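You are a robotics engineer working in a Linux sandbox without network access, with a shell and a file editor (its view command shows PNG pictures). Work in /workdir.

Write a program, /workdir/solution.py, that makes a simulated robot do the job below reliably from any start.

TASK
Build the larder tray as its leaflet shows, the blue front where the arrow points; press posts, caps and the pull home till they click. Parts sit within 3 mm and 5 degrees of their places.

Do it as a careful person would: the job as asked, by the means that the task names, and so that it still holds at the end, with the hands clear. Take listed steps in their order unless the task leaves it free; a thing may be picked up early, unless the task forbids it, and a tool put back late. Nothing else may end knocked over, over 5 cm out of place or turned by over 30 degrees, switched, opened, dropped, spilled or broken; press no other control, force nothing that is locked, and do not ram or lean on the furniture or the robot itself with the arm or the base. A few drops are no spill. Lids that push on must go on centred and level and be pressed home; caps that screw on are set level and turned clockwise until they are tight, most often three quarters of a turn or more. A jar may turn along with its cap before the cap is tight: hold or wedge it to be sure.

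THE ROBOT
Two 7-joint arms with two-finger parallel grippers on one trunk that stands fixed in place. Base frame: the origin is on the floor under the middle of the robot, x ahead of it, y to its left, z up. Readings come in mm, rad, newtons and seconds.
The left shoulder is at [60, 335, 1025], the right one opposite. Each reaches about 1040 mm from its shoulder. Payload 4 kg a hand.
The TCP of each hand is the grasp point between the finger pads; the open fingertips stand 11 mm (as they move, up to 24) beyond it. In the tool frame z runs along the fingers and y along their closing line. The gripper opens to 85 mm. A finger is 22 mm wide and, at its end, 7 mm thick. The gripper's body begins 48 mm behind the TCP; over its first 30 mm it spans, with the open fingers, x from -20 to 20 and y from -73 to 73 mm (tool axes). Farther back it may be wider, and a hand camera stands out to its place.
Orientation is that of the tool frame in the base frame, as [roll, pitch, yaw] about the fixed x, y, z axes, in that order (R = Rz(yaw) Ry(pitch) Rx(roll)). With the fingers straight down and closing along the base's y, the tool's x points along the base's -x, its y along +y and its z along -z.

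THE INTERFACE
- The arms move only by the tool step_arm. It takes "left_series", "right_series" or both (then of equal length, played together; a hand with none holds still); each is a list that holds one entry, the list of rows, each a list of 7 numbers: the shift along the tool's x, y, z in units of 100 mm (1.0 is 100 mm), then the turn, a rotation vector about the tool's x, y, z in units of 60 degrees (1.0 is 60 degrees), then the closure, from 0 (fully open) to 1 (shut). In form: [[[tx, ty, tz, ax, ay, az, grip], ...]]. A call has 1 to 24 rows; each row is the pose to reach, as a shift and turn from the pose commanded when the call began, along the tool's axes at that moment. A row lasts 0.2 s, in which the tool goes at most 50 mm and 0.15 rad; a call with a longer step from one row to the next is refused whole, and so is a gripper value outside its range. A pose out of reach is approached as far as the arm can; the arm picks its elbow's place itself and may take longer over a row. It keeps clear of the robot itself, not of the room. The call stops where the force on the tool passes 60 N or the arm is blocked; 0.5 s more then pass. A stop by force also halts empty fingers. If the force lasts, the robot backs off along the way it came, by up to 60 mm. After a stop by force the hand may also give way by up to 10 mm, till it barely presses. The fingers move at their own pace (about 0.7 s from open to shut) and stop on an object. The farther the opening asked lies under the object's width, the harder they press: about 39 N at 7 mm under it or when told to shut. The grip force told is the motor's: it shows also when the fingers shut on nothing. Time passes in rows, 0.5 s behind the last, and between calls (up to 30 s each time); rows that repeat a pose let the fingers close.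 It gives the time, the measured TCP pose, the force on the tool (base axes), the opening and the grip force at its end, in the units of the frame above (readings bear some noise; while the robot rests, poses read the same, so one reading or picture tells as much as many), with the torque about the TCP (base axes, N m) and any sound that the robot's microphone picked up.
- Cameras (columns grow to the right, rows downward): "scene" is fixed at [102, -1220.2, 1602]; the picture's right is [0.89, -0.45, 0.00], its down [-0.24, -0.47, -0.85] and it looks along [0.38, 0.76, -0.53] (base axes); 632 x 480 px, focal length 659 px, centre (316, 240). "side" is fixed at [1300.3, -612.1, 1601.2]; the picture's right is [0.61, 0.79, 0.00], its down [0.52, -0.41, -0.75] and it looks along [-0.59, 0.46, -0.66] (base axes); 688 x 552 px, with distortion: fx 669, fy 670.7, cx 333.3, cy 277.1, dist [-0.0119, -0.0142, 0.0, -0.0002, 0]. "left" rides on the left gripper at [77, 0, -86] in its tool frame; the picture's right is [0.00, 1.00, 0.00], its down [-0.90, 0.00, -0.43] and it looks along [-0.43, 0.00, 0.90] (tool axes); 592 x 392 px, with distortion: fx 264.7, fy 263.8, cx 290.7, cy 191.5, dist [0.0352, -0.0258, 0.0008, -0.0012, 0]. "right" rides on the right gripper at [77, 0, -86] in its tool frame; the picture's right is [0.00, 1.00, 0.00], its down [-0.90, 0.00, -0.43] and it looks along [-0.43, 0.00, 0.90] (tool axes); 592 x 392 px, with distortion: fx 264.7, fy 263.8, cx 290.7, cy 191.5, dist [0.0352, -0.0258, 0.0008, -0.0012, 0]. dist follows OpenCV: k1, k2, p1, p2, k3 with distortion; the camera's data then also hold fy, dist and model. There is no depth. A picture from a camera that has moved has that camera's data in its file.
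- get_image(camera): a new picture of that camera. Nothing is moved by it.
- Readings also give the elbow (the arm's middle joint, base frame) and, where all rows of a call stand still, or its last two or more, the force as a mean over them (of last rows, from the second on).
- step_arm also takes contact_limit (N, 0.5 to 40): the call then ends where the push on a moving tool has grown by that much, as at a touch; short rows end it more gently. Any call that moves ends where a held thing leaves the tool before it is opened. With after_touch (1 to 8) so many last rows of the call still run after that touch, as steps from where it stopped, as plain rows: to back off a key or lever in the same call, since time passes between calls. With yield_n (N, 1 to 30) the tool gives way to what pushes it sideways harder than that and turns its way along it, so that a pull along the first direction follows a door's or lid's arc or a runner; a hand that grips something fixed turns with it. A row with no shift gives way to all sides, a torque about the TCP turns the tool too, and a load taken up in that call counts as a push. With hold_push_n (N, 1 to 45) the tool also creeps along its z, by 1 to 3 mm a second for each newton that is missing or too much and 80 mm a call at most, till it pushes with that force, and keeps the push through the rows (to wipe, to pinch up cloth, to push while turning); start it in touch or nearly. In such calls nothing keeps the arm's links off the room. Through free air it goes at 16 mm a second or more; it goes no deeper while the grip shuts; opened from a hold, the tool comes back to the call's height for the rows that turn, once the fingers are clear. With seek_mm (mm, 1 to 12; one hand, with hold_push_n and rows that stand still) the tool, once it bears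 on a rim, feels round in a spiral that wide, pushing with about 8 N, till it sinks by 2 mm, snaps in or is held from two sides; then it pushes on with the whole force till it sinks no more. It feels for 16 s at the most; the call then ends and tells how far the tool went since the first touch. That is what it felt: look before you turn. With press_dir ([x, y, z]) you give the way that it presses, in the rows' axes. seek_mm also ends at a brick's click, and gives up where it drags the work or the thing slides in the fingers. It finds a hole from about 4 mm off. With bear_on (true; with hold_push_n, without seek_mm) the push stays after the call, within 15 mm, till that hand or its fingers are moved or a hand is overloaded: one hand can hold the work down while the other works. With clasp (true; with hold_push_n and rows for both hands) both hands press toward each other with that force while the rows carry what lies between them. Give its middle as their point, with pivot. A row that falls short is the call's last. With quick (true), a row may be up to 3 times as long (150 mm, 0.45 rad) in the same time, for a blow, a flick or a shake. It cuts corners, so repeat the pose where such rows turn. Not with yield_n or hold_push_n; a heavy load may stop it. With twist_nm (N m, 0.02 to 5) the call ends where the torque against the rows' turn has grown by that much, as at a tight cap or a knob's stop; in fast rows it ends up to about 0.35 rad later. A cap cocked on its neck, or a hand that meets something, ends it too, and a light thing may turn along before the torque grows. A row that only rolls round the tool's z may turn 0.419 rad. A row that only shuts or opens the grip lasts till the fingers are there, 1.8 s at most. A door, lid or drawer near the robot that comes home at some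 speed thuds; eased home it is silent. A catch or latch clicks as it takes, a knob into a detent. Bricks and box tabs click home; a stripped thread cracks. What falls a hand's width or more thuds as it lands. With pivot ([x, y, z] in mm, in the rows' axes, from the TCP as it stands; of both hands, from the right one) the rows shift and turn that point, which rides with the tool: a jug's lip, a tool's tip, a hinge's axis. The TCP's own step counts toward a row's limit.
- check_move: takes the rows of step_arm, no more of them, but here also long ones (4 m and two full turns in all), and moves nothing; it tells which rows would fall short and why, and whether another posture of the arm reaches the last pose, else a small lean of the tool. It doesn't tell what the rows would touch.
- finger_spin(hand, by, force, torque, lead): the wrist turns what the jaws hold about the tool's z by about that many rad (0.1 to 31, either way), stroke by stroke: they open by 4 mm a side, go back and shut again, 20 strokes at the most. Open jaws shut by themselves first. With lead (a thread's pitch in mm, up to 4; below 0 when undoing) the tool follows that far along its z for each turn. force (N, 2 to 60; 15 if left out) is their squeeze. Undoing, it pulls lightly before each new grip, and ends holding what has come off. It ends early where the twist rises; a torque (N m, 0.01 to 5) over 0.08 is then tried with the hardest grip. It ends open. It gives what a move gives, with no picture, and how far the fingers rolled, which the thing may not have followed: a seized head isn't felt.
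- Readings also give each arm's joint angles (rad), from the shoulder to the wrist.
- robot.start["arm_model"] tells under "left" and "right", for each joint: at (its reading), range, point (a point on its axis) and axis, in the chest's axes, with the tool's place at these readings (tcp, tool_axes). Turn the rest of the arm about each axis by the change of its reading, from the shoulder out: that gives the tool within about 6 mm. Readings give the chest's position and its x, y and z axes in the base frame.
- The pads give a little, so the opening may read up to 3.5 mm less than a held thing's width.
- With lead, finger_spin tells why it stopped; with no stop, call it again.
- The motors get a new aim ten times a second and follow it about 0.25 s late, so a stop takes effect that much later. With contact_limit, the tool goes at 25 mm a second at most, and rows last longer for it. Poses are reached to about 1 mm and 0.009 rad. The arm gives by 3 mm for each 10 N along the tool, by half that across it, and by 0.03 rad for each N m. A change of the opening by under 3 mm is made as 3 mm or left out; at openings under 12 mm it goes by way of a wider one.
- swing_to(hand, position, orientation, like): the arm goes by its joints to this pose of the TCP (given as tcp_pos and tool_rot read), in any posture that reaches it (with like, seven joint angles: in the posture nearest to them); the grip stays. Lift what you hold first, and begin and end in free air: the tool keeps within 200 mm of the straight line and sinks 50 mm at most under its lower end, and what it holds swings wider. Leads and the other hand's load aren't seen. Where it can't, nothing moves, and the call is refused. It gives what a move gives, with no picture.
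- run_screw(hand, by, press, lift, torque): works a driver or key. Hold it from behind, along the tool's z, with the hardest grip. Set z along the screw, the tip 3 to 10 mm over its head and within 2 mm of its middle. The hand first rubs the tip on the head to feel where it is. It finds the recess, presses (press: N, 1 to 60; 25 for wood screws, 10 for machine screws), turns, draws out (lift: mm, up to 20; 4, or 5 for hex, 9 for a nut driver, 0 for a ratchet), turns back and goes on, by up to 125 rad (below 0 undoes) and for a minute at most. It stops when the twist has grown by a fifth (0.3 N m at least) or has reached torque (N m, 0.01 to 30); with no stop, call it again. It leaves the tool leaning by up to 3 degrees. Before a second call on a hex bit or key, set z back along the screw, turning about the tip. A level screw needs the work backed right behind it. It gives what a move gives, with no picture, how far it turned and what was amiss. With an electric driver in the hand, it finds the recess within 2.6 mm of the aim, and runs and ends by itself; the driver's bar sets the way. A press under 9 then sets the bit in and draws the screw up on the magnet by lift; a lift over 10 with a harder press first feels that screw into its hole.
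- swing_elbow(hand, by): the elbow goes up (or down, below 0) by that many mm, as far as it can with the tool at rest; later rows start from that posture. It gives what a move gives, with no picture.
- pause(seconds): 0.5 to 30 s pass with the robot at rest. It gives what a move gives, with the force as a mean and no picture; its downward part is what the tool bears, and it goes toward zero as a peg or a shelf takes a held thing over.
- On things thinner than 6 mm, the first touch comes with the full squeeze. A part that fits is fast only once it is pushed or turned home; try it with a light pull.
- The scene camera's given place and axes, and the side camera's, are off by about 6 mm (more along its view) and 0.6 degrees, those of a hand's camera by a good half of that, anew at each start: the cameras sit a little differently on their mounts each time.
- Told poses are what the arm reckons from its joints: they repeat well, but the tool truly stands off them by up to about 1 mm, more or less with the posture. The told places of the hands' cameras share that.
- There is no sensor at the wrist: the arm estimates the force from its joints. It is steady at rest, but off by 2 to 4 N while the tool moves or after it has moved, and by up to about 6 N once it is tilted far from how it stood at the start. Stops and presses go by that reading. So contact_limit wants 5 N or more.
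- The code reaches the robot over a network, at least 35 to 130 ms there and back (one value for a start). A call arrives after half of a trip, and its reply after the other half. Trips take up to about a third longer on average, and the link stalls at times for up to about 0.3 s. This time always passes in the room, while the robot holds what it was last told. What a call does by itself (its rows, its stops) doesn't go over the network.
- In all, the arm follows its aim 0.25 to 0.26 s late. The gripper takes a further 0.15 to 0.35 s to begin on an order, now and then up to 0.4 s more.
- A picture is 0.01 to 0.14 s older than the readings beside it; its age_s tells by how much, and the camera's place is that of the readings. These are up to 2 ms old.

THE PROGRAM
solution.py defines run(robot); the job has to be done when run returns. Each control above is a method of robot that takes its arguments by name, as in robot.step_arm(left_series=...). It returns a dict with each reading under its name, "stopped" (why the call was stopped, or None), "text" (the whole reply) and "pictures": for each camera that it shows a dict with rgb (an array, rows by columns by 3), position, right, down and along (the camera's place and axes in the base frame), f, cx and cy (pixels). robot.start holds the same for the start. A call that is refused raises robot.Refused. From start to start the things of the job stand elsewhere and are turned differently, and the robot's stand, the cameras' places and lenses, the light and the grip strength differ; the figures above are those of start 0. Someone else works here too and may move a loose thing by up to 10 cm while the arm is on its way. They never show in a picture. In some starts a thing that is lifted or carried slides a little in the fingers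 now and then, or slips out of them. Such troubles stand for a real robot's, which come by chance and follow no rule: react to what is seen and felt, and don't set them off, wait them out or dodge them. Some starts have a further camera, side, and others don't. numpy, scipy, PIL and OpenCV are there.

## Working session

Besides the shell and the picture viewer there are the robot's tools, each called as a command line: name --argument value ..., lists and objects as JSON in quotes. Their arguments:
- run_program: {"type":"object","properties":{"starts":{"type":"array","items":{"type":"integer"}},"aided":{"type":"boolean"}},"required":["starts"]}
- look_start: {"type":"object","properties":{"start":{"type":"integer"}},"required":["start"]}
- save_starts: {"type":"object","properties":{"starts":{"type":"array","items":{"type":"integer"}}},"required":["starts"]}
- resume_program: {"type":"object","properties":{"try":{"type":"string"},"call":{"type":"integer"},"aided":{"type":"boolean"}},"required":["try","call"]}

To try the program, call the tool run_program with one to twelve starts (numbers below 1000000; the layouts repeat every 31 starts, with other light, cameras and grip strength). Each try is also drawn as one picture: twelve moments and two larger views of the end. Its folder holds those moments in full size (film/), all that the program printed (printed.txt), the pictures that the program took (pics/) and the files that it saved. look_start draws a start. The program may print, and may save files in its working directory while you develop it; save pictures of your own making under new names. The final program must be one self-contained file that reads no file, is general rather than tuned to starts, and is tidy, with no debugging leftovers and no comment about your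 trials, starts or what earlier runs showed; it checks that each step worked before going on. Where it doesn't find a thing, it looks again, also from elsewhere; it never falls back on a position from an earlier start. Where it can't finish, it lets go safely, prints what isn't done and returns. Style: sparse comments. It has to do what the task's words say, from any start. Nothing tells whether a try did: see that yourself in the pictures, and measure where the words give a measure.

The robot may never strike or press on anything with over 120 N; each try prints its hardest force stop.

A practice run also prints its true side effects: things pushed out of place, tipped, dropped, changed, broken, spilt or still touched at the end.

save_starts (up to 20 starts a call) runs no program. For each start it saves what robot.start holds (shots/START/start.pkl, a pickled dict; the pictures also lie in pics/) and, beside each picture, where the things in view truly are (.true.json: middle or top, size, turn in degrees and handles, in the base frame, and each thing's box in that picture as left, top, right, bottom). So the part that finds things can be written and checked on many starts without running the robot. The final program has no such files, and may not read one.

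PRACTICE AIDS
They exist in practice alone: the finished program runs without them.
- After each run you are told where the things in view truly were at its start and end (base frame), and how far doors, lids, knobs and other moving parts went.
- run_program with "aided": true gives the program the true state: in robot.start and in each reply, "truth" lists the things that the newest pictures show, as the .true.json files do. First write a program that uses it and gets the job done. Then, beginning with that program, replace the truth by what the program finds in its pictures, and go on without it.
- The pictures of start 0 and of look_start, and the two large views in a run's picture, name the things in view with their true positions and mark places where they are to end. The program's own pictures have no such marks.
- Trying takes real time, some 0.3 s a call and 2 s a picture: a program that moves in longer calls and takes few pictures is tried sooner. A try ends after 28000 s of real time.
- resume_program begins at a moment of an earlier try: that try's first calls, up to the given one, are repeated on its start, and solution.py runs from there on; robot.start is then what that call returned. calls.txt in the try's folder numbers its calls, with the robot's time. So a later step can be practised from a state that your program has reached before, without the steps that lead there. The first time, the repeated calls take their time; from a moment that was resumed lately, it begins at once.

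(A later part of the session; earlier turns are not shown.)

```bash
cd /workdir; cat w/src/d_job.py | sed -n 520,945p
```

```text
            path = [tool, shifted(tool, way, 25), shifted(tool, way, 60), at(z=35) @ shifted(tool, way, 60)]
            room = gap(np.concatenate([arm.hand(tool, grip.width), *(arm.hand(pose, grip.opening) for pose in path)]), world)
            if room < 1.5 or gap(arm.whole(path[2]), other.whole(other.park)) < 35:
                continue
            for price, goal in goals:
                seat = self.base.pose @ goal
                swing = apart(tool, seat @ grip.pose)[1]
                cost = first + price + 0.05 * swing
                if swing < 140 and not (best and cost >= best.cost):
                    cost += delivery_cost(arm, kind, seat, grip.pose, world, room)
                    best = cheapest([best, cost < math.inf and Plan(cost, arm, grip, goal, way, np.array([0, 0, 1]))])
        return best

    def deliveries(self, arm, part, goals):
        """The plans by which the arm could mount the part if it were handed to it, cheapest first."""
        kind, world, plans = part.kind, self.solids(part), []
        for grip, (price, goal) in itertools.product(grips(kind), goals):
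            cost = math.inf if grip.roll else grip.cost + price + delivery_cost(arm, kind, self.base.pose @ goal, grip.pose, world)
            if cost < math.inf:
                plans += [Plan(cost, arm, replace(grip, pose=kind.turned(X, angle) @ grip.pose), goal) for angle in kind.tumbles]
        return sorted(plans, key=lambda plan: plan.cost)

    def fingertips(self, part, points):
        """Yields the arms and poses that put shut fingertips on the first point and have room at the others too."""
        world = self.solids(part)
        for arm, pitch, yaw in itertools.product(self.arms, range(15, 55, 5), (0, 45, 90)):
            slant = lean(pitch, heading(self.base.pose) - arm.side * yaw) @ at(11, 0, -tip(0))
            tools = [at(*point) @ slant for point in points]
            if all(arm.easy(at(z=25) @ tool) and arm.reaches(tool) and gap(arm.hand(tool, 0), world) > 1.5 for tool in tools):
                yield arm, tools[0]

    def drag_line(self, part, drag):
        """The way of the part's top if it can be dragged so far and still rests on something, else None."""
        world, rise = self.solids(part), abs(part.pose[Z, :3])
        shifts = np.outer(np.linspace(0, 1, 2 + int(norm(drag) / 20)), drag)
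        end = at(*drag - [0, 0, 3.5]) @ part.pose @ at(*part.kind.middle) @ np.diag([*part.kind.half, 1])
        halves = [end @ at(*0.6 * sign * axis) @ np.diag([*1 - 0.6 * axis, 1]) for axis in np.eye(3)[rise < 0.5] for sign in SIGNS]
        spot = apply(inv(self.board), end[:3, 3])[:2]
        line = part.centre + [0, 0, part.kind.half[rise.argmax()] / rise.max()] + shifts
        sound = (rise.max() > 0.95 and (spot > TABLE[0] + 25).all() and (spot < TABLE[1] - 25).all()
                 and all(gap(at(*shift + [0, 0, 2.5]) @ part.solids, world) > -1 for shift in shifts[1:])
                 and all(gap(half[None], world) < 0 for half in halves) and any(self.fingertips(part, line)))
        return line if sound else None

    def rescue(self, part, goals, reach=0):
        """Searches for a way to lift a part from wherever it has fallen, best so that the other hand can take it over.

        With a reach, the part may first be dragged by up to that distance.
        """
        world, elite = self.solids(part), []
        takers = {arm: self.deliveries(self.other(arm), part, goals)[:300:7] for arm in self.arms}
        draggable = functools.lru_cache(None)(lambda *drag: self.drag_line(part, np.array(drag)) is not None)
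        slotted = part.kind.top > 40 and part.pose[Z, Z] > 0.98    # then it cannot follow a rolled hand

        def rate(numbers, bar):
            grip, arm = odd_grip(part.kind, numbers, not slotted), self.arms[int(numbers[8] > 0)]
            if not grip or grip.cost > bar or (part.pose @ grip.approach)[Z, Z] > -0.15:
                return None
            drag = np.r_[3 * np.round(reach / 3 * numbers[11:] * abs(numbers[11:])), 0]
            tool, solids = at(*drag) @ part.pose @ grip.approach, at(*drag) @ part.solids
            way, lift, back = -tool[:3, Z], unit([*0.6 * numbers[9:11] ** 3, 1]), tool @ at(z=-60)
            strain = sum(arm.excess(pose, (75, 112, 140)) for pose in (tool, back, shifted(tool, lift, 40)))
            cost = grip.cost + arm.effort(tool) + 30 * (1 - lift[Z]) + 40 * self.repeats(tool) + 3 * strain + 0.05 * norm(drag)
            if cost > bar:
                return None
            poses = [shifted(tool, way, mm) for mm in (0, 15, 35, 60)] + [at(z=mm) @ back for mm in (20, 50)]
            hands = [arm.hand(pose, grip.opening) for pose in poses]
            hands += [arm.hand(shifted(tool, lift, mm), grip.width + 2) for mm in (0, 12, 30, 55)]
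            ample = 7 if reach else 4
            room = min(gap(np.concatenate(hands), world, ample), gap(arm.links(back), world, 20) - 13)
            graze = gap(np.concatenate([shifted(solids, lift, mm) for mm in (6, 14, 25, 40, 60)]), world, 0)
            sound = room > 0.6 and not strain
            cost += 3 * (ample - room) + 12 * max(0, 1.5 - room) - 4 * graze + 30 * (not sound)
            if cost > bar or reach and not draggable(*drag):
                return None
            cost += next((0.3 * plan.cost for plan in takers[arm] if compatible(grip, plan.grip)), 40)
            return cost, numbers, sound and Plan(cost, arm, grip, None, way, lift, drag)

        samples = self.rng.uniform(-1, 1, (40000 if reach else 12000, 13))
        for size in np.geomspace(0.25, 0.03, 20 if reach else 10):
            for numbers in samples:
                rating = rate(numbers, elite[-1][0] if len(elite) == 40 else math.inf)
                elite = sorted(elite + [rating] * bool(rating), key=lambda rating: rating[0])[:40]
            if not elite:
                break
            parents = np.array([numbers for _, numbers, _ in elite])[self.rng.integers(len(elite), size=600)]
            samples = np.clip(parents + self.rng.normal(size=parents.shape) * size * (self.rng.random(parents.shape) < 0.5), -1, 1)
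        return cheapest(plan for _, _, plan in elite)

    def touch(self, part, points):
        """Brings shut fingertips to just above the first point; returns the arm and its pose on that point."""
        options = list(self.fingertips(part, points))
        if not options:
            raise Setback(f'no fingertip can reach {part.name}')
        arm, tool = min(options, key=lambda option: sum(apart(option[0].aim, option[1])))
        self.set_jaws(arm, 0)
        self.travel(arm, at(z=25) @ tool)
        arm.move(at(z=2) @ tool, speed=8)
        return arm, tool

    def drag_clear(self, part, goals):
        """Draws a part that lies flat to where it can be gripped, with a fingertip on its top."""
        plan = self.rescue(part, goals, 150)
        if not plan:
            raise Setback(f'{part.name} cannot be gripped')
        arm, tool = self.touch(part, self.drag_line(part, plan.drag))
        end = at(*plan.drag) @ tool
        arm.move(arm.sunk(tool, 8), speed=3, touching=True)
        arm.move(arm.sunk(end, 8), speed=6, touching=True)
        arm.move(at(z=1) @ end, at(z=40) @ end, speed=10)
        part.pose = at(*plan.drag) @ part.pose

    def pick(self, part, goals):
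        """Looks at the part from close by, grips it and lifts it. Returns the arm and the goal that its grip suits."""
        self.handled = part
        for _ in range(3):
            plan, before = self.plan(part, goals) or self.rescue(part, goals), part.pose
            if not plan:
                self.drag_clear(part, goals)
                raise Setback(f'{part.name} had to be drawn clear')
            arm, grip = plan.arm, plan.grip
            self.tried.append(part.pose @ grip.approach)
            self.park(self.other(arm))
            self.set_jaws(arm, grip.opening)
            self.reach(arm, shifted(part.pose @ grip.approach, plan.way, 60))
            play = ((part.pose, spread(1, 1.5, 0.3, 0, 0, 0.7), FAIR_MATCH) if part.near(self.board, part.home) else
                    (at(*part.centre), spread(1.2, 1.2, 0.3, 0.3, 0.3, 1), GOOD_MATCH if part.kind is CAP else POOR_MATCH))
            if not self.fit([self.look(arm)], part, *play):
                raise Setback(f'{part.name} was not found')
            if max(apart(before, part.pose)) < 5:
                break
        tool, at_home = part.pose @ grip.approach, part.near(self.board, part.home)
        if not self.wrist_allows(plan, part):
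            raise Setback(f'the wrist could not carry {part.name} from there')
        arm.move(shifted(tool, plan.way, 30), speed=20, rest=0)
        blocked = arm.move(tool, speed=10, contact_limit=10) and apart(arm.pose, tool)[0] > 2.5
        if not blocked and arm.take(part, grip):
            lifts = [arm.drawn_in(shifted(arm.aim, plan.lift, mm)) for mm in range(28, 30 if at_home else 160, 20)]
            free = next((k for k, pose in enumerate(lifts) if gap(arm.body(pose), self.solids(part)) > 12), len(lifts))
            if not arm.move(*lifts[:free + 1], speed=10, contact_limit=8):
                return arm, plan.goal
            arm.move(tool, speed=5, touching=True)
            arm.let_go(plan.way)
            raise Setback(f'{part.name} is stuck')
        arm.move(shifted(tool, plan.way, 50), speed=15)
        raise Setback(f'the fingers missed {part.name}')

    def wrist_allows(self, plan, part):
        """A loaded hand cannot change its posture, so the way to the goal must be open before it grips."""
        arm = plan.arm
        if plan.goal is None:
            return True
        over = at(z=max(part.kind.gates) + HOVER) @ self.base.pose @ plan.goal @ upright(part.kind, plan.grip).pose
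        lifted = at(z=max(0, over[Z, 3] - arm.aim[Z, 3])) @ arm.aim
        if arm.can_follow([arm.drawn_in(pose) for pose in steps(lifted, over, 48, 8.2)], alone=True):
            return True
        self.park(arm)
        return False

    def meetings(self, giver, plans, refused):
        """Yields both hands' poses and a plan for passing the part on in the air, easiest first, none like a refused one."""
        part, taker, world, options = giver.load, self.other(giver), self.solids(giver.load), []
        spots = self.rng.uniform([-120, -250, 170], [-40, 250, 260], (2500, 3))
        middles = self.base.pose @ rigid(np.c_[spots, Rotation.random(len(spots), self.rng).as_rotvec()])
        for tool in middles @ inv(giver.hold @ at(*part.kind.middle)):
            if giver.easy(tool) and giver.easy(tool @ at(z=-90)) and gap(giver.whole(tool), world) > 25:
                first = giver.effort(tool) + np.dot(apart(giver.aim, tool), (0.03, 0.15))
                for plan in plans:
                    meet = tool @ giver.hold @ plan.grip.pose
                    if taker.easy(meet) and taker.easy(meet @ at(z=-80)):
                        options.append((first + plan.cost + taker.effort(meet) + 40 * self.repeats(meet), tool, meet, plan))
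        for _, tool, meet, plan in sorted(options, key=lambda option: option[0]):
            if any(apart(meet, other)[1] < 30 for other in refused):
                continue
            before, after = taker.whole(meet @ at(z=-80)), giver.whole(tool @ at(z=-90))
            if min(gap(before, giver.links(tool)), gap(after, taker.links(meet)), gap(before, world),
                   gap(taker.links(meet), giver.whole(tool)), gap(giver.links(tool @ at(z=-90)), taker.whole(meet))) > 35:
                yield tool, meet, plan

    def second_grips(self, giver, goals):
        """Plans for the other hand: in a grip for mounting the part, else in one that leaves room for such a grip."""
        part, taker, held = giver.load, self.other(giver), replace(giver.grip, pose=inv(giver.hold))
        plans = (plan for plan in self.deliveries(taker, part, goals) if compatible(held, plan.grip))
        yield list(itertools.islice(plans, 40))
        later = self.deliveries(giver, part, goals)[:40]
        odd = (odd_grip(part.kind, numbers, False) for numbers in self.rng.uniform(-1, 1, (5000, 8)))
        plans = (Plan(grip.cost, taker, grip) for grip in sorted(filter(None, odd), key=lambda grip: grip.cost)
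                 if compatible(held, grip) and any(compatible(grip, plan.grip) for plan in later))
        yield list(itertools.islice(plans, 40))

    def meet(self, giver, goals):
        """Brings the hands face to face; returns the plan for the second one."""
        part, taker, refused = giver.load, self.other(giver), []
        self.park(taker)
        for plans in filter(None, self.second_grips(giver, goals)):
            for tool, meet, plan in itertools.islice(self.meetings(giver, plans, refused), 30):
                if self.try_travel(giver, tool) and self.try_travel(taker, part.pose @ plan.grip.pose @ at(z=-80)):
                    self.tried.append(meet)
                    if self.wrist_allows(plan, part):
                        return plan
                    refused.append(meet)
        raise Setback(f'{part.name} cannot change hands')

    def hand_over(self, giver, goals):
        """Passes the held part to the other hand. Returns that arm and the goal that its grip suits."""
        part, taker = giver.load, self.other(giver)
        for _ in range(3):
            plan, expected = self.meet(giver, goals), giver.hold
            taker.jaws(plan.grip.width + 14)
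            self.measure(giver, afresh=True)
            if compatible(replace(giver.grip, pose=inv(giver.hold)), plan.grip) and max(apart(expected, giver.hold)) < 12:
                break
        else:
            raise Setback(f'{part.name} shifts in the fingers')
        tool = part.pose @ plan.grip.pose
        taker.move(tool @ at(z=-50), speed=15, rest=0)
        if taker.move(tool, speed=10, contact_limit=8) or not taker.take(part, upright(part.kind, plan.grip)):
            taker.move(tool @ at(z=-80), speed=15)
            raise Setback(f'the second hand missed {part.name}')
        giver.let_go(-giver.aim[:3, Z])
        giver.move(giver.aim @ at(z=-40), speed=20)
        return taker, plan.goal

    def bring(self, arm, goal, goals, gates):
        """Places the held part at the goal; without one, at whichever of the goals suits after a change of hands."""
        for _ in range(3):
            if goal is None:
                arm, goal = self.hand_over(arm, goals)
        if goal is None:
            raise Setback(f'no grip suits {arm.load.name}')
        self.place(arm, goal, gates)

    def skirt(self, arm, goal):
        """Carries a small part round the tray, not across it: no hand could fetch it out of a compartment."""
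        start, end = (apply(inv(self.base.pose) @ tool @ arm.hold, arm.load.kind.middle) for tool in (arm.aim, goal))
        corners = [np.array([x, y, end[Z]]) for x in (-135, 135) for y in (-195, 195)]
        ways = [np.array([start, *via, end]) for count in range(3) for via in itertools.permutations(corners, count)]
        inside = boxes((-85, 85, -145, 145, -99, 999))
        way = min(ways, key=lambda way: norm(np.diff(way, axis=0), axis=1).sum() + 100 * (way[:, X] > 100).sum()
                  + 1000 * sum(hidden(a, b[None], inside, 0)[0] for a, b in zip(way, way[1:])))
        for corner in way[1:-1]:
            self.try_travel(arm, arm.drawn_in(at(*self.base.pose[:3, :3] @ (corner - end)) @ goal))

    def height(self, part, goal):
        """How far the higher end of the part stands over the goal."""
        ends = [(x, 0, 0) for x in (part.kind.low[X], part.kind.high[X])]
        return apply(inv(self.base.pose @ goal) @ part.pose, ends)[:, Z].max()

    def sway(self, part, goal, gate):
        """How far along a cross divider the notch that it meets stands off: the long divider may lean in its groove."""
        if part.kind is not CROSS or gate != CROSS.gates[1]:
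            return 0
        mate = next(other for other in self.parts if other.kind is LONG)
        seat = mate.pose = self.base.pose @ mate.seat
        self.fit(list(self.last_view.values()), mate, seat @ at(z=2.5), spread(0.3, 0.2, 0.1, 6, 0, 0.1))
        sway = apply(inv(self.base.pose @ goal) @ mate.pose, [0, 0, gate])[X]
        mate.pose = seat
        return sway

    def place(self, arm, goal, gates):
        """Lowers the held part to the goal, seeing that it passes each gate, and lets go."""
        part, kind = arm.load, arm.load.kind

        def tool(height, x=0.0, y=0.0, skew=0.0):
            seat = self.base.pose @ goal @ at(x, y) @ turn(Z, skew / max(kind.high[X], 40) / DEG)
            pose = over_seat(arm, kind, seat, arm.hold, height)
            return arm.drawn_in(raised(seat, height) @ inv(arm.hold)) if pose is None else pose

        def passed(gate):
            if self.fast(part):
                return True
            self.measure(arm)
            return self.height(part, goal) < gate - 1.8

        hover, lowest = max(gates, default=8) + HOVER, min(gates, default=8) - 5
        if kind in (CAP, PULL):
            self.skirt(arm, tool(hover))
        self.travel(arm, tool(hover))
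        self.watch(arm, part, [tool(hover), tool(lowest)])
        for look in range(3):
            self.measure(arm, afresh=not look)
            distance, angle = apart(arm.aim, tool(hover))
            arm.move(tool(hover), speed=10)
            if distance < 2.5 and angle < 1:
                break
        if gap(arm.hand(tool(lowest)), self.solids(part)) < -3:
            raise Setback(f'{part.name} sits too badly in the fingers')
        for gate in gates:
            for attempt in range(8):
                x = self.sway(part, goal, gate) if attempt else 0
                if attempt:
                    arm.move(at(z=7) @ arm.aim, speed=4, rest=attempt == 3)
                if attempt == 3:
                    self.measure(arm, afresh=True)
                arm.move(tool(gate + 2, x), speed=8, rest=2)
                arm.move(tool(gate - 5, x), speed=1.5, touching=True)
                if passed(gate):
                    break
                if attempt:
                    sizes = np.linspace(0.5, 1.5 + 0.4 * attempt, 22)
                    arm.move(*[tool(gate - 4.5, x + s * math.cos(k + attempt), s * math.sin(k + attempt), s * math.sin(0.45 * k))
                               for k, s in enumerate(sizes)], tool(gate - 4.5, x), touching=True)
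                    if passed(gate):
                        break
            else:
                raise Setback(f'{part.name} does not go in')
        end = release_height(arm, kind, self.base.pose @ goal, arm.hold, self.solids(part))
        end = end or (-1 if kind is not PANE or end == 0 else lowest - 7)
        arm.move(*[tool(h) for h in np.linspace(lowest, end, 3 + int((lowest - end) / 5))], speed=8, touching=True)
        arm.let_go()
        part.pose = self.base.pose @ goal

    def put_back(self, arm):
        """Returns the held part to its holder."""
        part, grip = arm.load, inv(arm.hold)

        def cost(goal):
            seat = self.base.pose @ goal
            return 0.05 * apart(arm.aim, seat @ grip)[1] + delivery_cost(arm, part.kind, seat, grip, self.solids(part))

        goal = min((goal for _, goal in self.homes(part)), key=cost)
        self.bring(arm, goal if cost(goal) < math.inf else None, self.homes(part), part.kind.holder)

    def set_down(self, arm):
        """Lowers the held part to the table beside the board and lets go."""
        spots = [self.board @ at(x, 510 * arm.side, 120) for x in (-40, -120, 40)]
        spot = max(spots, key=lambda spot: gap(spot @ boxes((-30, 30, -30, 30, -140, 0)), self.solids(arm.load), 8))
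        self.travel(arm, arm.drawn_in(at(*spot[:3, 3] - arm.load.centre) @ arm.aim))
        arm.move(arm.drawn_in(at(z=-160) @ arm.aim), speed=10, contact_limit=6)
        arm.let_go()

    def fast(self, part):
        return bool(part and part.kind.button) and self.robot.clicked

    def seated(self, part):
        """Whether the part is down in its seat, but for the last press. Grooves leave it no other place so near."""
        if part.pose is None:
            return False
        distance, angle = min((apart(self.base.pose @ seat, part.pose) for _, seat in self.seats(part)), key=sum)
        limits = (4.5, 6.3, 4.3) if part.kind.button else (9, 10, 3)
        return np.less((distance, angle, self.height(part, part.seat)), limits).all()

    def check(self, part):
        """Looks whether the part sits in its seat."""
        if not self.fit([self.look(arm) for arm in self.arms], part, part.pose, spread(1, 1, 2, 1.5, 1, 0.5), FAIR_MATCH):
            raise Setback(f'{part.name} is not in its place')
        if not self.seated(part):
            raise Setback(f'{part.name} does not sit right')

    def press(self, part):
        """Presses on the part with shut fingertips till it clicks."""
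        arm, tool = self.touch(part, [apply(part.pose, part.kind.button)])
        light = arm.sunk(tool, 9)
        arm.move(light, speed=3, touching=True)
        for force in range(17, 68, 5):
            if not self.robot.clicked:
                arm.move(*[arm.sunk(tool, force)] * 2, light, speed=49, touching=True)
        arm.move(at(z=1) @ tool, at(z=40) @ tool, speed=10)
        if not self.robot.clicked:
            raise Setback(f'{part.name} did not click')

    # -------- the steps

    def regrip(self, cap):
        """Sets a cap down in a better place or position."""
        places = self.resting_places()
        self.bring(*self.pick(cap, places), places, ())
        spot, cap.pose = cap.centre, None
        cap.pose = self.locate_cap(spot)

    def clear_caps(self):
        """Moves the caps that no hand could take once the tray stands."""
        tray = self.base.pose @ boxes((-104, 104, -164, 164, 0, 110))
        world = np.concatenate([self.fixtures.solids, tray])
        for cap in self.loose_caps():
            if not self.plan(cap, self.resting_places(), world) and self.plan(cap, self.resting_places()):
                self.regrip(cap)

    def choose_cap(self, part):
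        """The caps are all alike: lets the one that is easiest to bring to this seat be the part."""
        for _ in range(4):
            plans = {cap: self.plan(cap, self.seats(part)) for cap in self.loose_caps()}
            if not plans:
                raise Setback(f'{part.name} was not found')
            if any(plans.values()):
                cap = min(filter(plans.get, plans), key=lambda cap: plans[cap].cost)
                part.pose, cap.pose = cap.pose, part.pose
                return
            self.regrip(max(plans, key=lambda cap: cap.pose[Z, Z]))
        raise Setback(f'{part.name} cannot be brought to its post')

    def mount(self, part):
        self.handled = part
        if not self.fast(part) and not self.seated(part):
            if part.kind is CAP:
                self.choose_cap(part)
            self.bring(*self.pick(part, self.seats(part)), self.seats(part), part.kind.gates)
            part.seat = inv(self.base.pose) @ part.pose
            if not self.fast(part):
                self.check(part)
        if part.kind.button:
            if not self.fast(part):
                self.press(part)
            part.pose = self.base.pose @ part.seat
        part.done = True

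    def recover(self):
        """Frees the hands and finds out where the part is now."""
        for arm in self.arms:
            if self.fast(arm.load):
                arm.let_go()
            elif gap(arm.body(arm.pose), self.solids(arm.load)) < 15:
                arm.move(arm.drawn_in(shifted(arm.aim, upward(arm.aim), 30)), speed=10, contact_limit=15)
        for arm in self.arms:
            if arm.load and arm.load.home is not None and not self.returning:
                self.returning = True
                self.put_back(arm)
            elif arm.load:
                self.set_down(arm)
        self.returning = False
        if self.handled and not self.fast(self.handled):
            self.find_again(self.handled)

    def persist(self, step, tries=12):
        """Tries a step till it works, and puts things in order after each setback."""
        self.handled, self.tried, self.robot.clicked = None, [], False
```

```bash
cd /workdir; cat > w/sheet.py <<'E'
import sys,glob,os,cv2,numpy as np
run,lo,hi,out=sys.argv[1],int(sys.argv[2]),int(sys.argv[3]),sys.argv[4]
cols=int(sys.argv[5]) if len(sys.argv)>5 else 3
fs=sorted((int(os.path.basename(f).split('_')[0]),f) for f in glob.glob(run+'/pics/*.png'))
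fs=[(n,f) for n,f in fs if lo<=n<=hi]
ims=[]
for n,f in fs:
    im=cv2.resize(cv2.imread(f),(592,392)); cv2.putText(im,os.path.basename(f),(5,20),0,0.6,(0,255,255),2); ims.append(im)
while len(ims)%cols: ims.append(np.zeros_like(ims[0]))
cv2.imwrite(out,np.vstack([np.hstack(ims[i:i+cols]) for i in range(0,len(ims),cols)]))
print(len(fs))
E
python w/sheet.py runs/040_start2018 1360 1400 /tmp/a.png
```

```text
6
```

View /tmp/a.png

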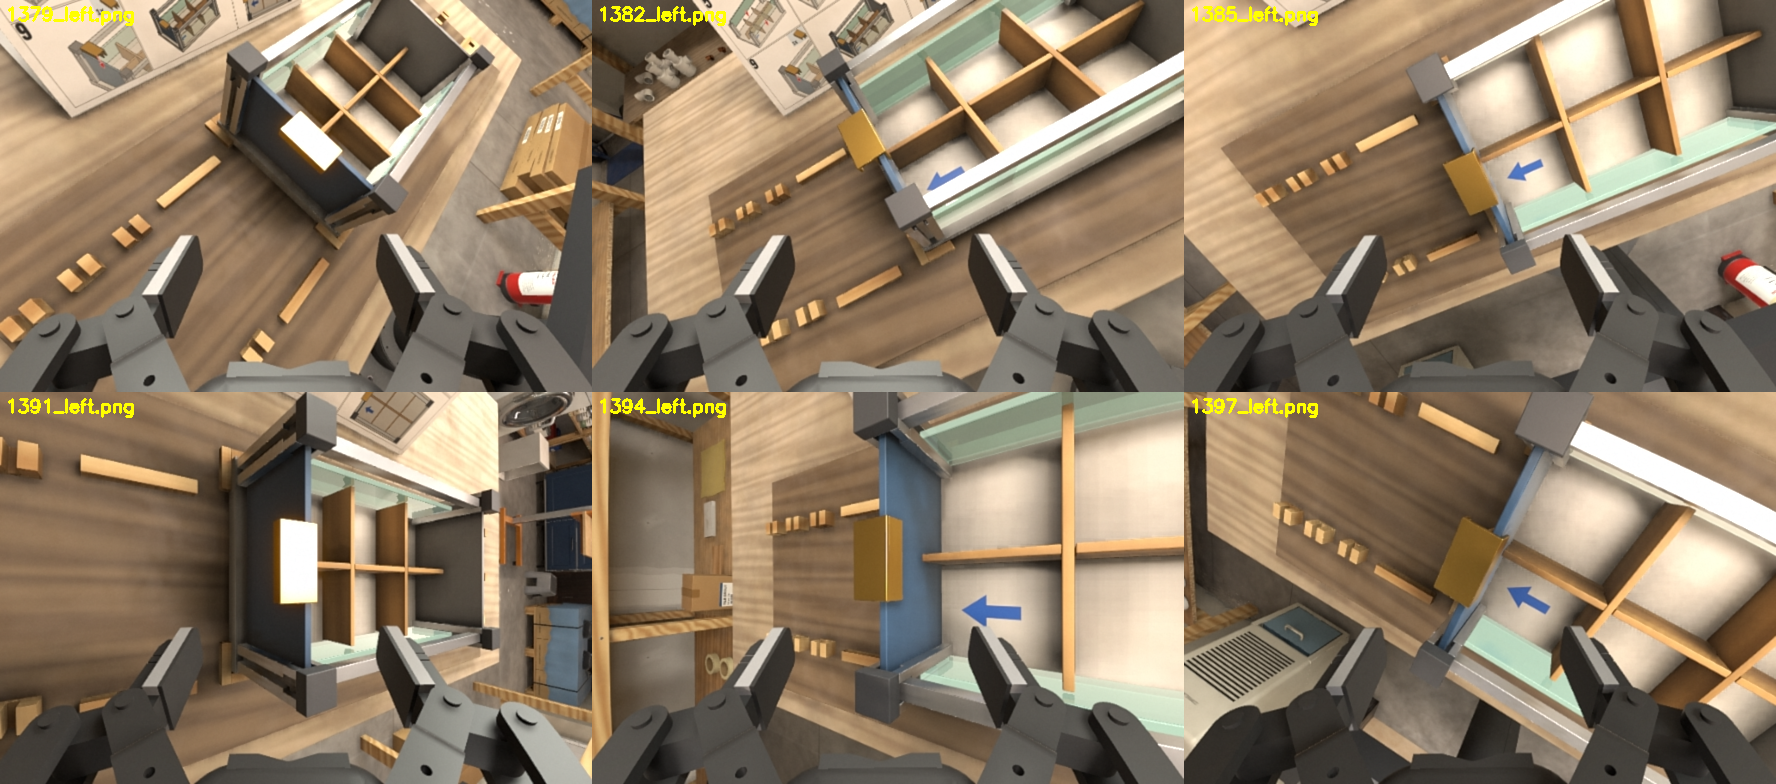

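```bash
cd /workdir; ls runs/040_start2018/pics | sed 's/_.*//' | sort -n | uniq | tail -30 | tr '\n' ' '; cat w/src/c_arm.py
```

```text
1324 1326 1327 1331 1332 1337 1340 1343 1351 1354 1357 1379 1382 1385 1391 1394 1397 1418 1422 1425 1428 1431 1434 1440 1452 1453 1457 1458 1462 1463 # ---------------------------------------------------------------- the arms

UPPER_ARM, FOREARM, HAND, REACH = 420.8, 314.4, 309.5, 728
SHOULDER_STIFFNESS = 6e5    # N mm / rad
PARK_JOINTS = [0, 0.12, 0, 1.92, 0, 0.66, 0]


def tip(opening):
    """How far the fingertips stand beyond the TCP."""
    return math.sqrt(57.5 ** 2 - (opening / 2 - 5.7) ** 2) - 33


@functools.lru_cache(None)
def hand_solids(opening):
    """The hand's boxes in the tool frame; the last one holds the camera."""
    h, t = opening / 2, tip(opening)
    swing = math.acos((h - 5.7) / 57.5) - 56.8 * DEG
    solids = []
    for s in SIGNS:
        knuckle, joint = (0, s * (30.6 + 31.7 * math.cos(swing)), 31.7 * math.sin(swing) - 83.5), (0, s * (h + 25.5), t - 49)
        solids += [boxes((-11, 11, s * h, s * (h + 8), t - 38, t)),
                   beam((0, s * (h + 7), t - 4), joint, 9, 6), beam(joint, knuckle, 14, 7),
                   beam((0, s * (h + 7.5), t - 38), (0, s * 13, -78), 20, 7), beam(knuckle, (0, s * 30, -84), 8, 9)]
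    return np.concatenate(solids + [boxes(
        (-20, 20, -43, 43, -100, -48), (-39, 39, -27, 27, -200, -85), (-27, 27, -39, 39, -200, -85),
        (-46, 46, -46, 46, -350, -200), (30, 76, -47, 47, -168, -138), (35, 103, -14, 14, -118, -79))])


def upward(tool):
    """The way up in the plane of the finger pads."""
    return unit([0, 0, 1] - tool[Z, Y] * tool[:3, Y])


def shifted(tool, way, distance):
    return at(*distance * way) @ tool


def aimed(target, distance, orientation):
    """Tool pose that shows the target a little above the picture's middle, clear of the fingers."""
    return at(*(target - apply(orientation @ CAMERA, [0, -0.1 * distance, distance]))) @ orientation


class Link:
    """Calls the robot's controls and listens for clicks."""

    def __init__(self, robot):
        self.robot, self.start, self.clicked = robot, robot.start, False

    def __call__(self, control, **arguments):
        try:
            reply = getattr(self.robot, control)(**arguments)
        except self.robot.Refused as refusal:
            raise Setback(f'{control} was refused: {refusal}') from None
        self.clicked |= bool(re.search('heard:.*(snap|click)', reply['text']))
        return reply


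class Arm:
    def __init__(self, robot, name):
        self.robot, self.name = robot, name
        self.side = 1 if name == 'left' else -1
        joints = robot.start['arm_model'][name]['point']
        self.shoulder = np.add(robot.start['chest position'], [joints[0][0], joints[0][1], joints[1][2]])
        self.park = at(self.shoulder[0] + 420, self.shoulder[1] + 160 * self.side, self.shoulder[2] + 20) @ lean(25)
        self.eye = np.zeros(9)
        self.closure = 0.0
        self.load = self.hold = self.grip = None    # the held part, its measured pose in the tool frame, the planned grip
        self.read(robot.start)
        self.aim = self.pose

    def read(self, reply):
        self.pose = at(*reply[f'{self.name}_tcp_pos'])
        self.pose[:3, :3] = Rotation.from_euler('xyz', reply[f'{self.name}_tool_rot']).as_matrix()
        self.force = np.array(reply[f'{self.name}_ft_force'])
        self.opening = float(np.clip(reply[f'{self.name}_opening'], 0, 85))
        self.joints = np.array(reply[f'{self.name}_joint angles'])
        self.elbow = np.array(reply[f'{self.name}_elbow'])
        if self.load:
            self.load.pose = self.pose @ self.hold

    def hand(self, tool=None, opening=None):
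        return (self.pose if tool is None else tool) @ hand_solids(round(self.opening if opening is None else opening))

    def body(self, tool):
        held = [tool @ self.hold @ self.load.kind.solids] if self.load else []
        return np.concatenate([self.hand(tool), *held])

    def links(self, tool=None):
        """Boxes of the upper arm and forearm, as they stand or as they would for a tool pose."""
        elbow = self.elbow if tool is None else self.elbow_for(tool)
        wrist = apply(self.pose if tool is None else tool, [0, 0, -HAND])
        return np.concatenate([beam(self.shoulder, elbow, 55, 55), beam(elbow, wrist, 50, 50)])

    def whole(self, tool):
        return np.concatenate([self.body(tool), self.links(tool)])

    def stretch(self, tool):
        return tool[:3, 3] - HAND * tool[:3, 2] - self.shoulder

    def elbow_for(self, tool):
        line = self.stretch(tool)
        length = min(norm(line), REACH)
        line /= norm(line)
        up = np.array([0, 0, 1]) - line[Z] * line
        out = (UPPER_ARM ** 2 - FOREARM ** 2 + length ** 2) / (2 * length)
        return self.shoulder + out * line + math.sqrt(max(0, UPPER_ARM ** 2 - out ** 2)) * up / norm(up)

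    def reaches(self, tool):
        return 290 < norm(self.stretch(tool)) <= REACH

    def strain(self, tool):
        """How far the wrist must bend upward, bend in all, and twist, in degrees."""
        line = self.stretch(tool)
        fore = (self.shoulder + line - self.elbow_for(tool)) / FOREARM
        hinge = np.array([-line[Y], line[X], 0]) / math.hypot(line[X], line[Y])
        local = np.array([np.cross(fore, hinge), -hinge, fore]) @ tool[:3, :3]
        return (math.asin(np.clip(local[0, 2], -1, 1)) / DEG, math.acos(np.clip(local[2, 2], -1, 1)) / DEG,
                abs(math.atan2(local[1, 0] - local[0, 1], local[0, 0] + local[1, 1])) / DEG)

    def easy(self, tool):
        return self.reaches(tool) and not self.excess(tool, (50, 108, 125))

    def excess(self, tool, limits):
        return max(0, norm(self.stretch(tool)) - REACH) + np.maximum(0, np.subtract(self.strain(tool), limits)).sum()

    def effort(self, tool):
        raised, _, twist = self.strain(tool)
        slant = math.acos(np.clip(-tool[Z, Z], -1, 1)) / DEG
        return 0.15 * max(0, raised + 10) + 0.15 * max(0, twist - 45) + 0.8 * max(0, slant - 52)

    def drawn_in(self, tool):
        """The pose, shifted level towards the shoulder as far as needed to be in reach."""
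        line = self.stretch(tool)
        excess = max(0, 1 - math.sqrt(max(0, REACH ** 2 - line[Z] ** 2)) / math.hypot(line[X], line[Y]))
        return at(*-excess * line[:2]) @ tool

    def sunk(self, tool, force):
        """The pose to aim at for a downward push at this one: the arm gives way about its shoulder."""
        x, y = tool[:2, 3] - self.shoulder[:2]
        frame = at(*self.shoulder) @ turn(Z, math.atan2(y, x) / DEG)
        return about(frame, turn(Y, force * math.hypot(x, y) / SHOULDER_STIFFNESS / DEG)) @ tool

    def series(self, poses):
        rows = [[*map(float, between(self.aim, pose) / spread(100, 100, 100, 60, 60, 60)), self.closure] for pose in poses]
        return {f'{self.name}_series': [rows]}

    def can_follow(self, poses, alone=False):
        text = self.robot('check_move', **self.series(poses[::-math.ceil(len(poses) / 24)][::-1]))['text']
        if alone and 'meet the other arm' in text:
            return True
        shortfalls = re.findall(r'short by ([\d.]+) mm and ([\d.]+) rad', text)
        return 'at its end' not in text and all(float(mm) < 3 and float(rad) < 0.02 for mm, rad in shortfalls)

    def tangled(self):
        return self.joints[5] < 0 or (abs(self.joints[[2, 4, 6]]) > [1.3, 1.1, 2.2]).any()

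    def move(self, *poses, speed=40, rest=1, touching=False, **options):
        """Goes through the poses in straight lines. Returns True if a contact limit ended the move."""
        rows = [row for a, b in zip((self.aim, *poses), poses) for row in steps(a, b, speed, 8.2)]
        rows += rows[-1:] * rest
        for first in range(0, len(rows), 24):
            chunk = rows[first:first + 24]
            reply = self.robot('step_arm', **self.series(chunk), **options)
            self.read(reply)
            short = 'out of reach' in reply['text'] and apart(self.pose, chunk[-1])[0] > 1.5
            self.aim = self.pose if reply['stopped'] or short else chunk[-1]
            if self.load and (self.opening < 1.5 or 'left the tool' in reply['text']):
                name, self.load = self.load.name, None
                raise Setback(f'{name} slipped out of the fingers')
            if reply['stopped'] and 'contact_limit' in options:
                return True
            if reply['stopped'] or short:
                raise Setback(f'the {self.name} arm was stopped ({reply["stopped"] or "out of reach"})')
        if rest and not touching:
            # The robot's own aim is not told: follow it through the readings, averaging out joint friction.
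            distance, angle = apart(self.aim, self.pose)
            self.aim = self.aim @ rigid(between(self.aim, self.pose) * (1 if distance > 1.5 or angle > 0.5 else 0.4))
        return False

    def jaws(self, opening):
        self.closure = float(np.clip(1 - opening / 85, 0, 1))
        self.move(self.aim, rest=0)
        if abs(self.opening - opening) > 3:
            self.move(self.aim, rest=2, touching=True)

    def take(self, part, grip):
        """Shuts the jaws on the part; tells whether they hold it."""
        self.jaws(0)
        if -3.5 < self.opening - grip.width < 1.5 + 0.4 * abs(grip.roll):
            self.load, self.hold, self.grip = part, inv(grip.pose), grip
            part.pose = self.pose @ self.hold
        else:
            self.jaws(grip.opening)
        return bool(self.load)

    def let_go(self, way=None):
        self.load = None
        self.jaws(self.opening + 9.5)
        self.move(self.drawn_in(shifted(self.aim, upward(self.aim) if way is None else way, 50)), speed=15)

    def swing_home(self):
        orientation = Rotation.from_matrix(self.park[:3, :3]).as_euler('xyz')
        self.read(self.robot('swing_to', hand=self.name, position=self.park[:3, 3].tolist(),
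                             orientation=orientation.tolist(), like=PARK_JOINTS))
        self.aim = self.pose
```

```bash
cd /workdir; python w/sheet.py runs/040_start2018 1418 1470 /tmp/a.png 3; python w/sheet.py runs/040_start2018 1310 1360 /tmp/b.png 3;  grep -n "PULL" w/src/a_geo.py w/src/b_vis.py | cut -c1-260; head -5 runs/040_start2018/calls.txt; cat runs/040_start2018/pics/1463_*.json | head -c 600
```

```text
13
18
w/src/a_geo.py:246:PULL = Kind(boxes((-14.8, 14.8, -28, 28, 0, 2.5), (-14.8, -12.4, -28, 28, -14, 0), (-5.6, -3.2, -28, 28, -14, 0),
w/src/a_geo.py:266:    ('pull', PULL, BRASS, at(44, -206, 8) @ turn(Z, 90), at(0, 159, 94) @ turn(Z, 90)),
1 1.3 s step_arm
2 7.6 s swing_to
3 8.4 s step_arm
4 18.8 s swing_to
5 18.8 s check_move
{"position": [599.5, 110.7, 1002.9], "right": [0.7072, -0.707, -0.0037], "down": [-0.4884, -0.4847, -0.7257], "along": [0.5112, 0.515, -0.688], "f": 264.7, "cx": 290.7, "cy": 191.5, "fy": 263.8, "dist": [0.0352, -0.0258, 0.0008, -0.0012, 0], "model": "radial", "age_s": 0.113}
```

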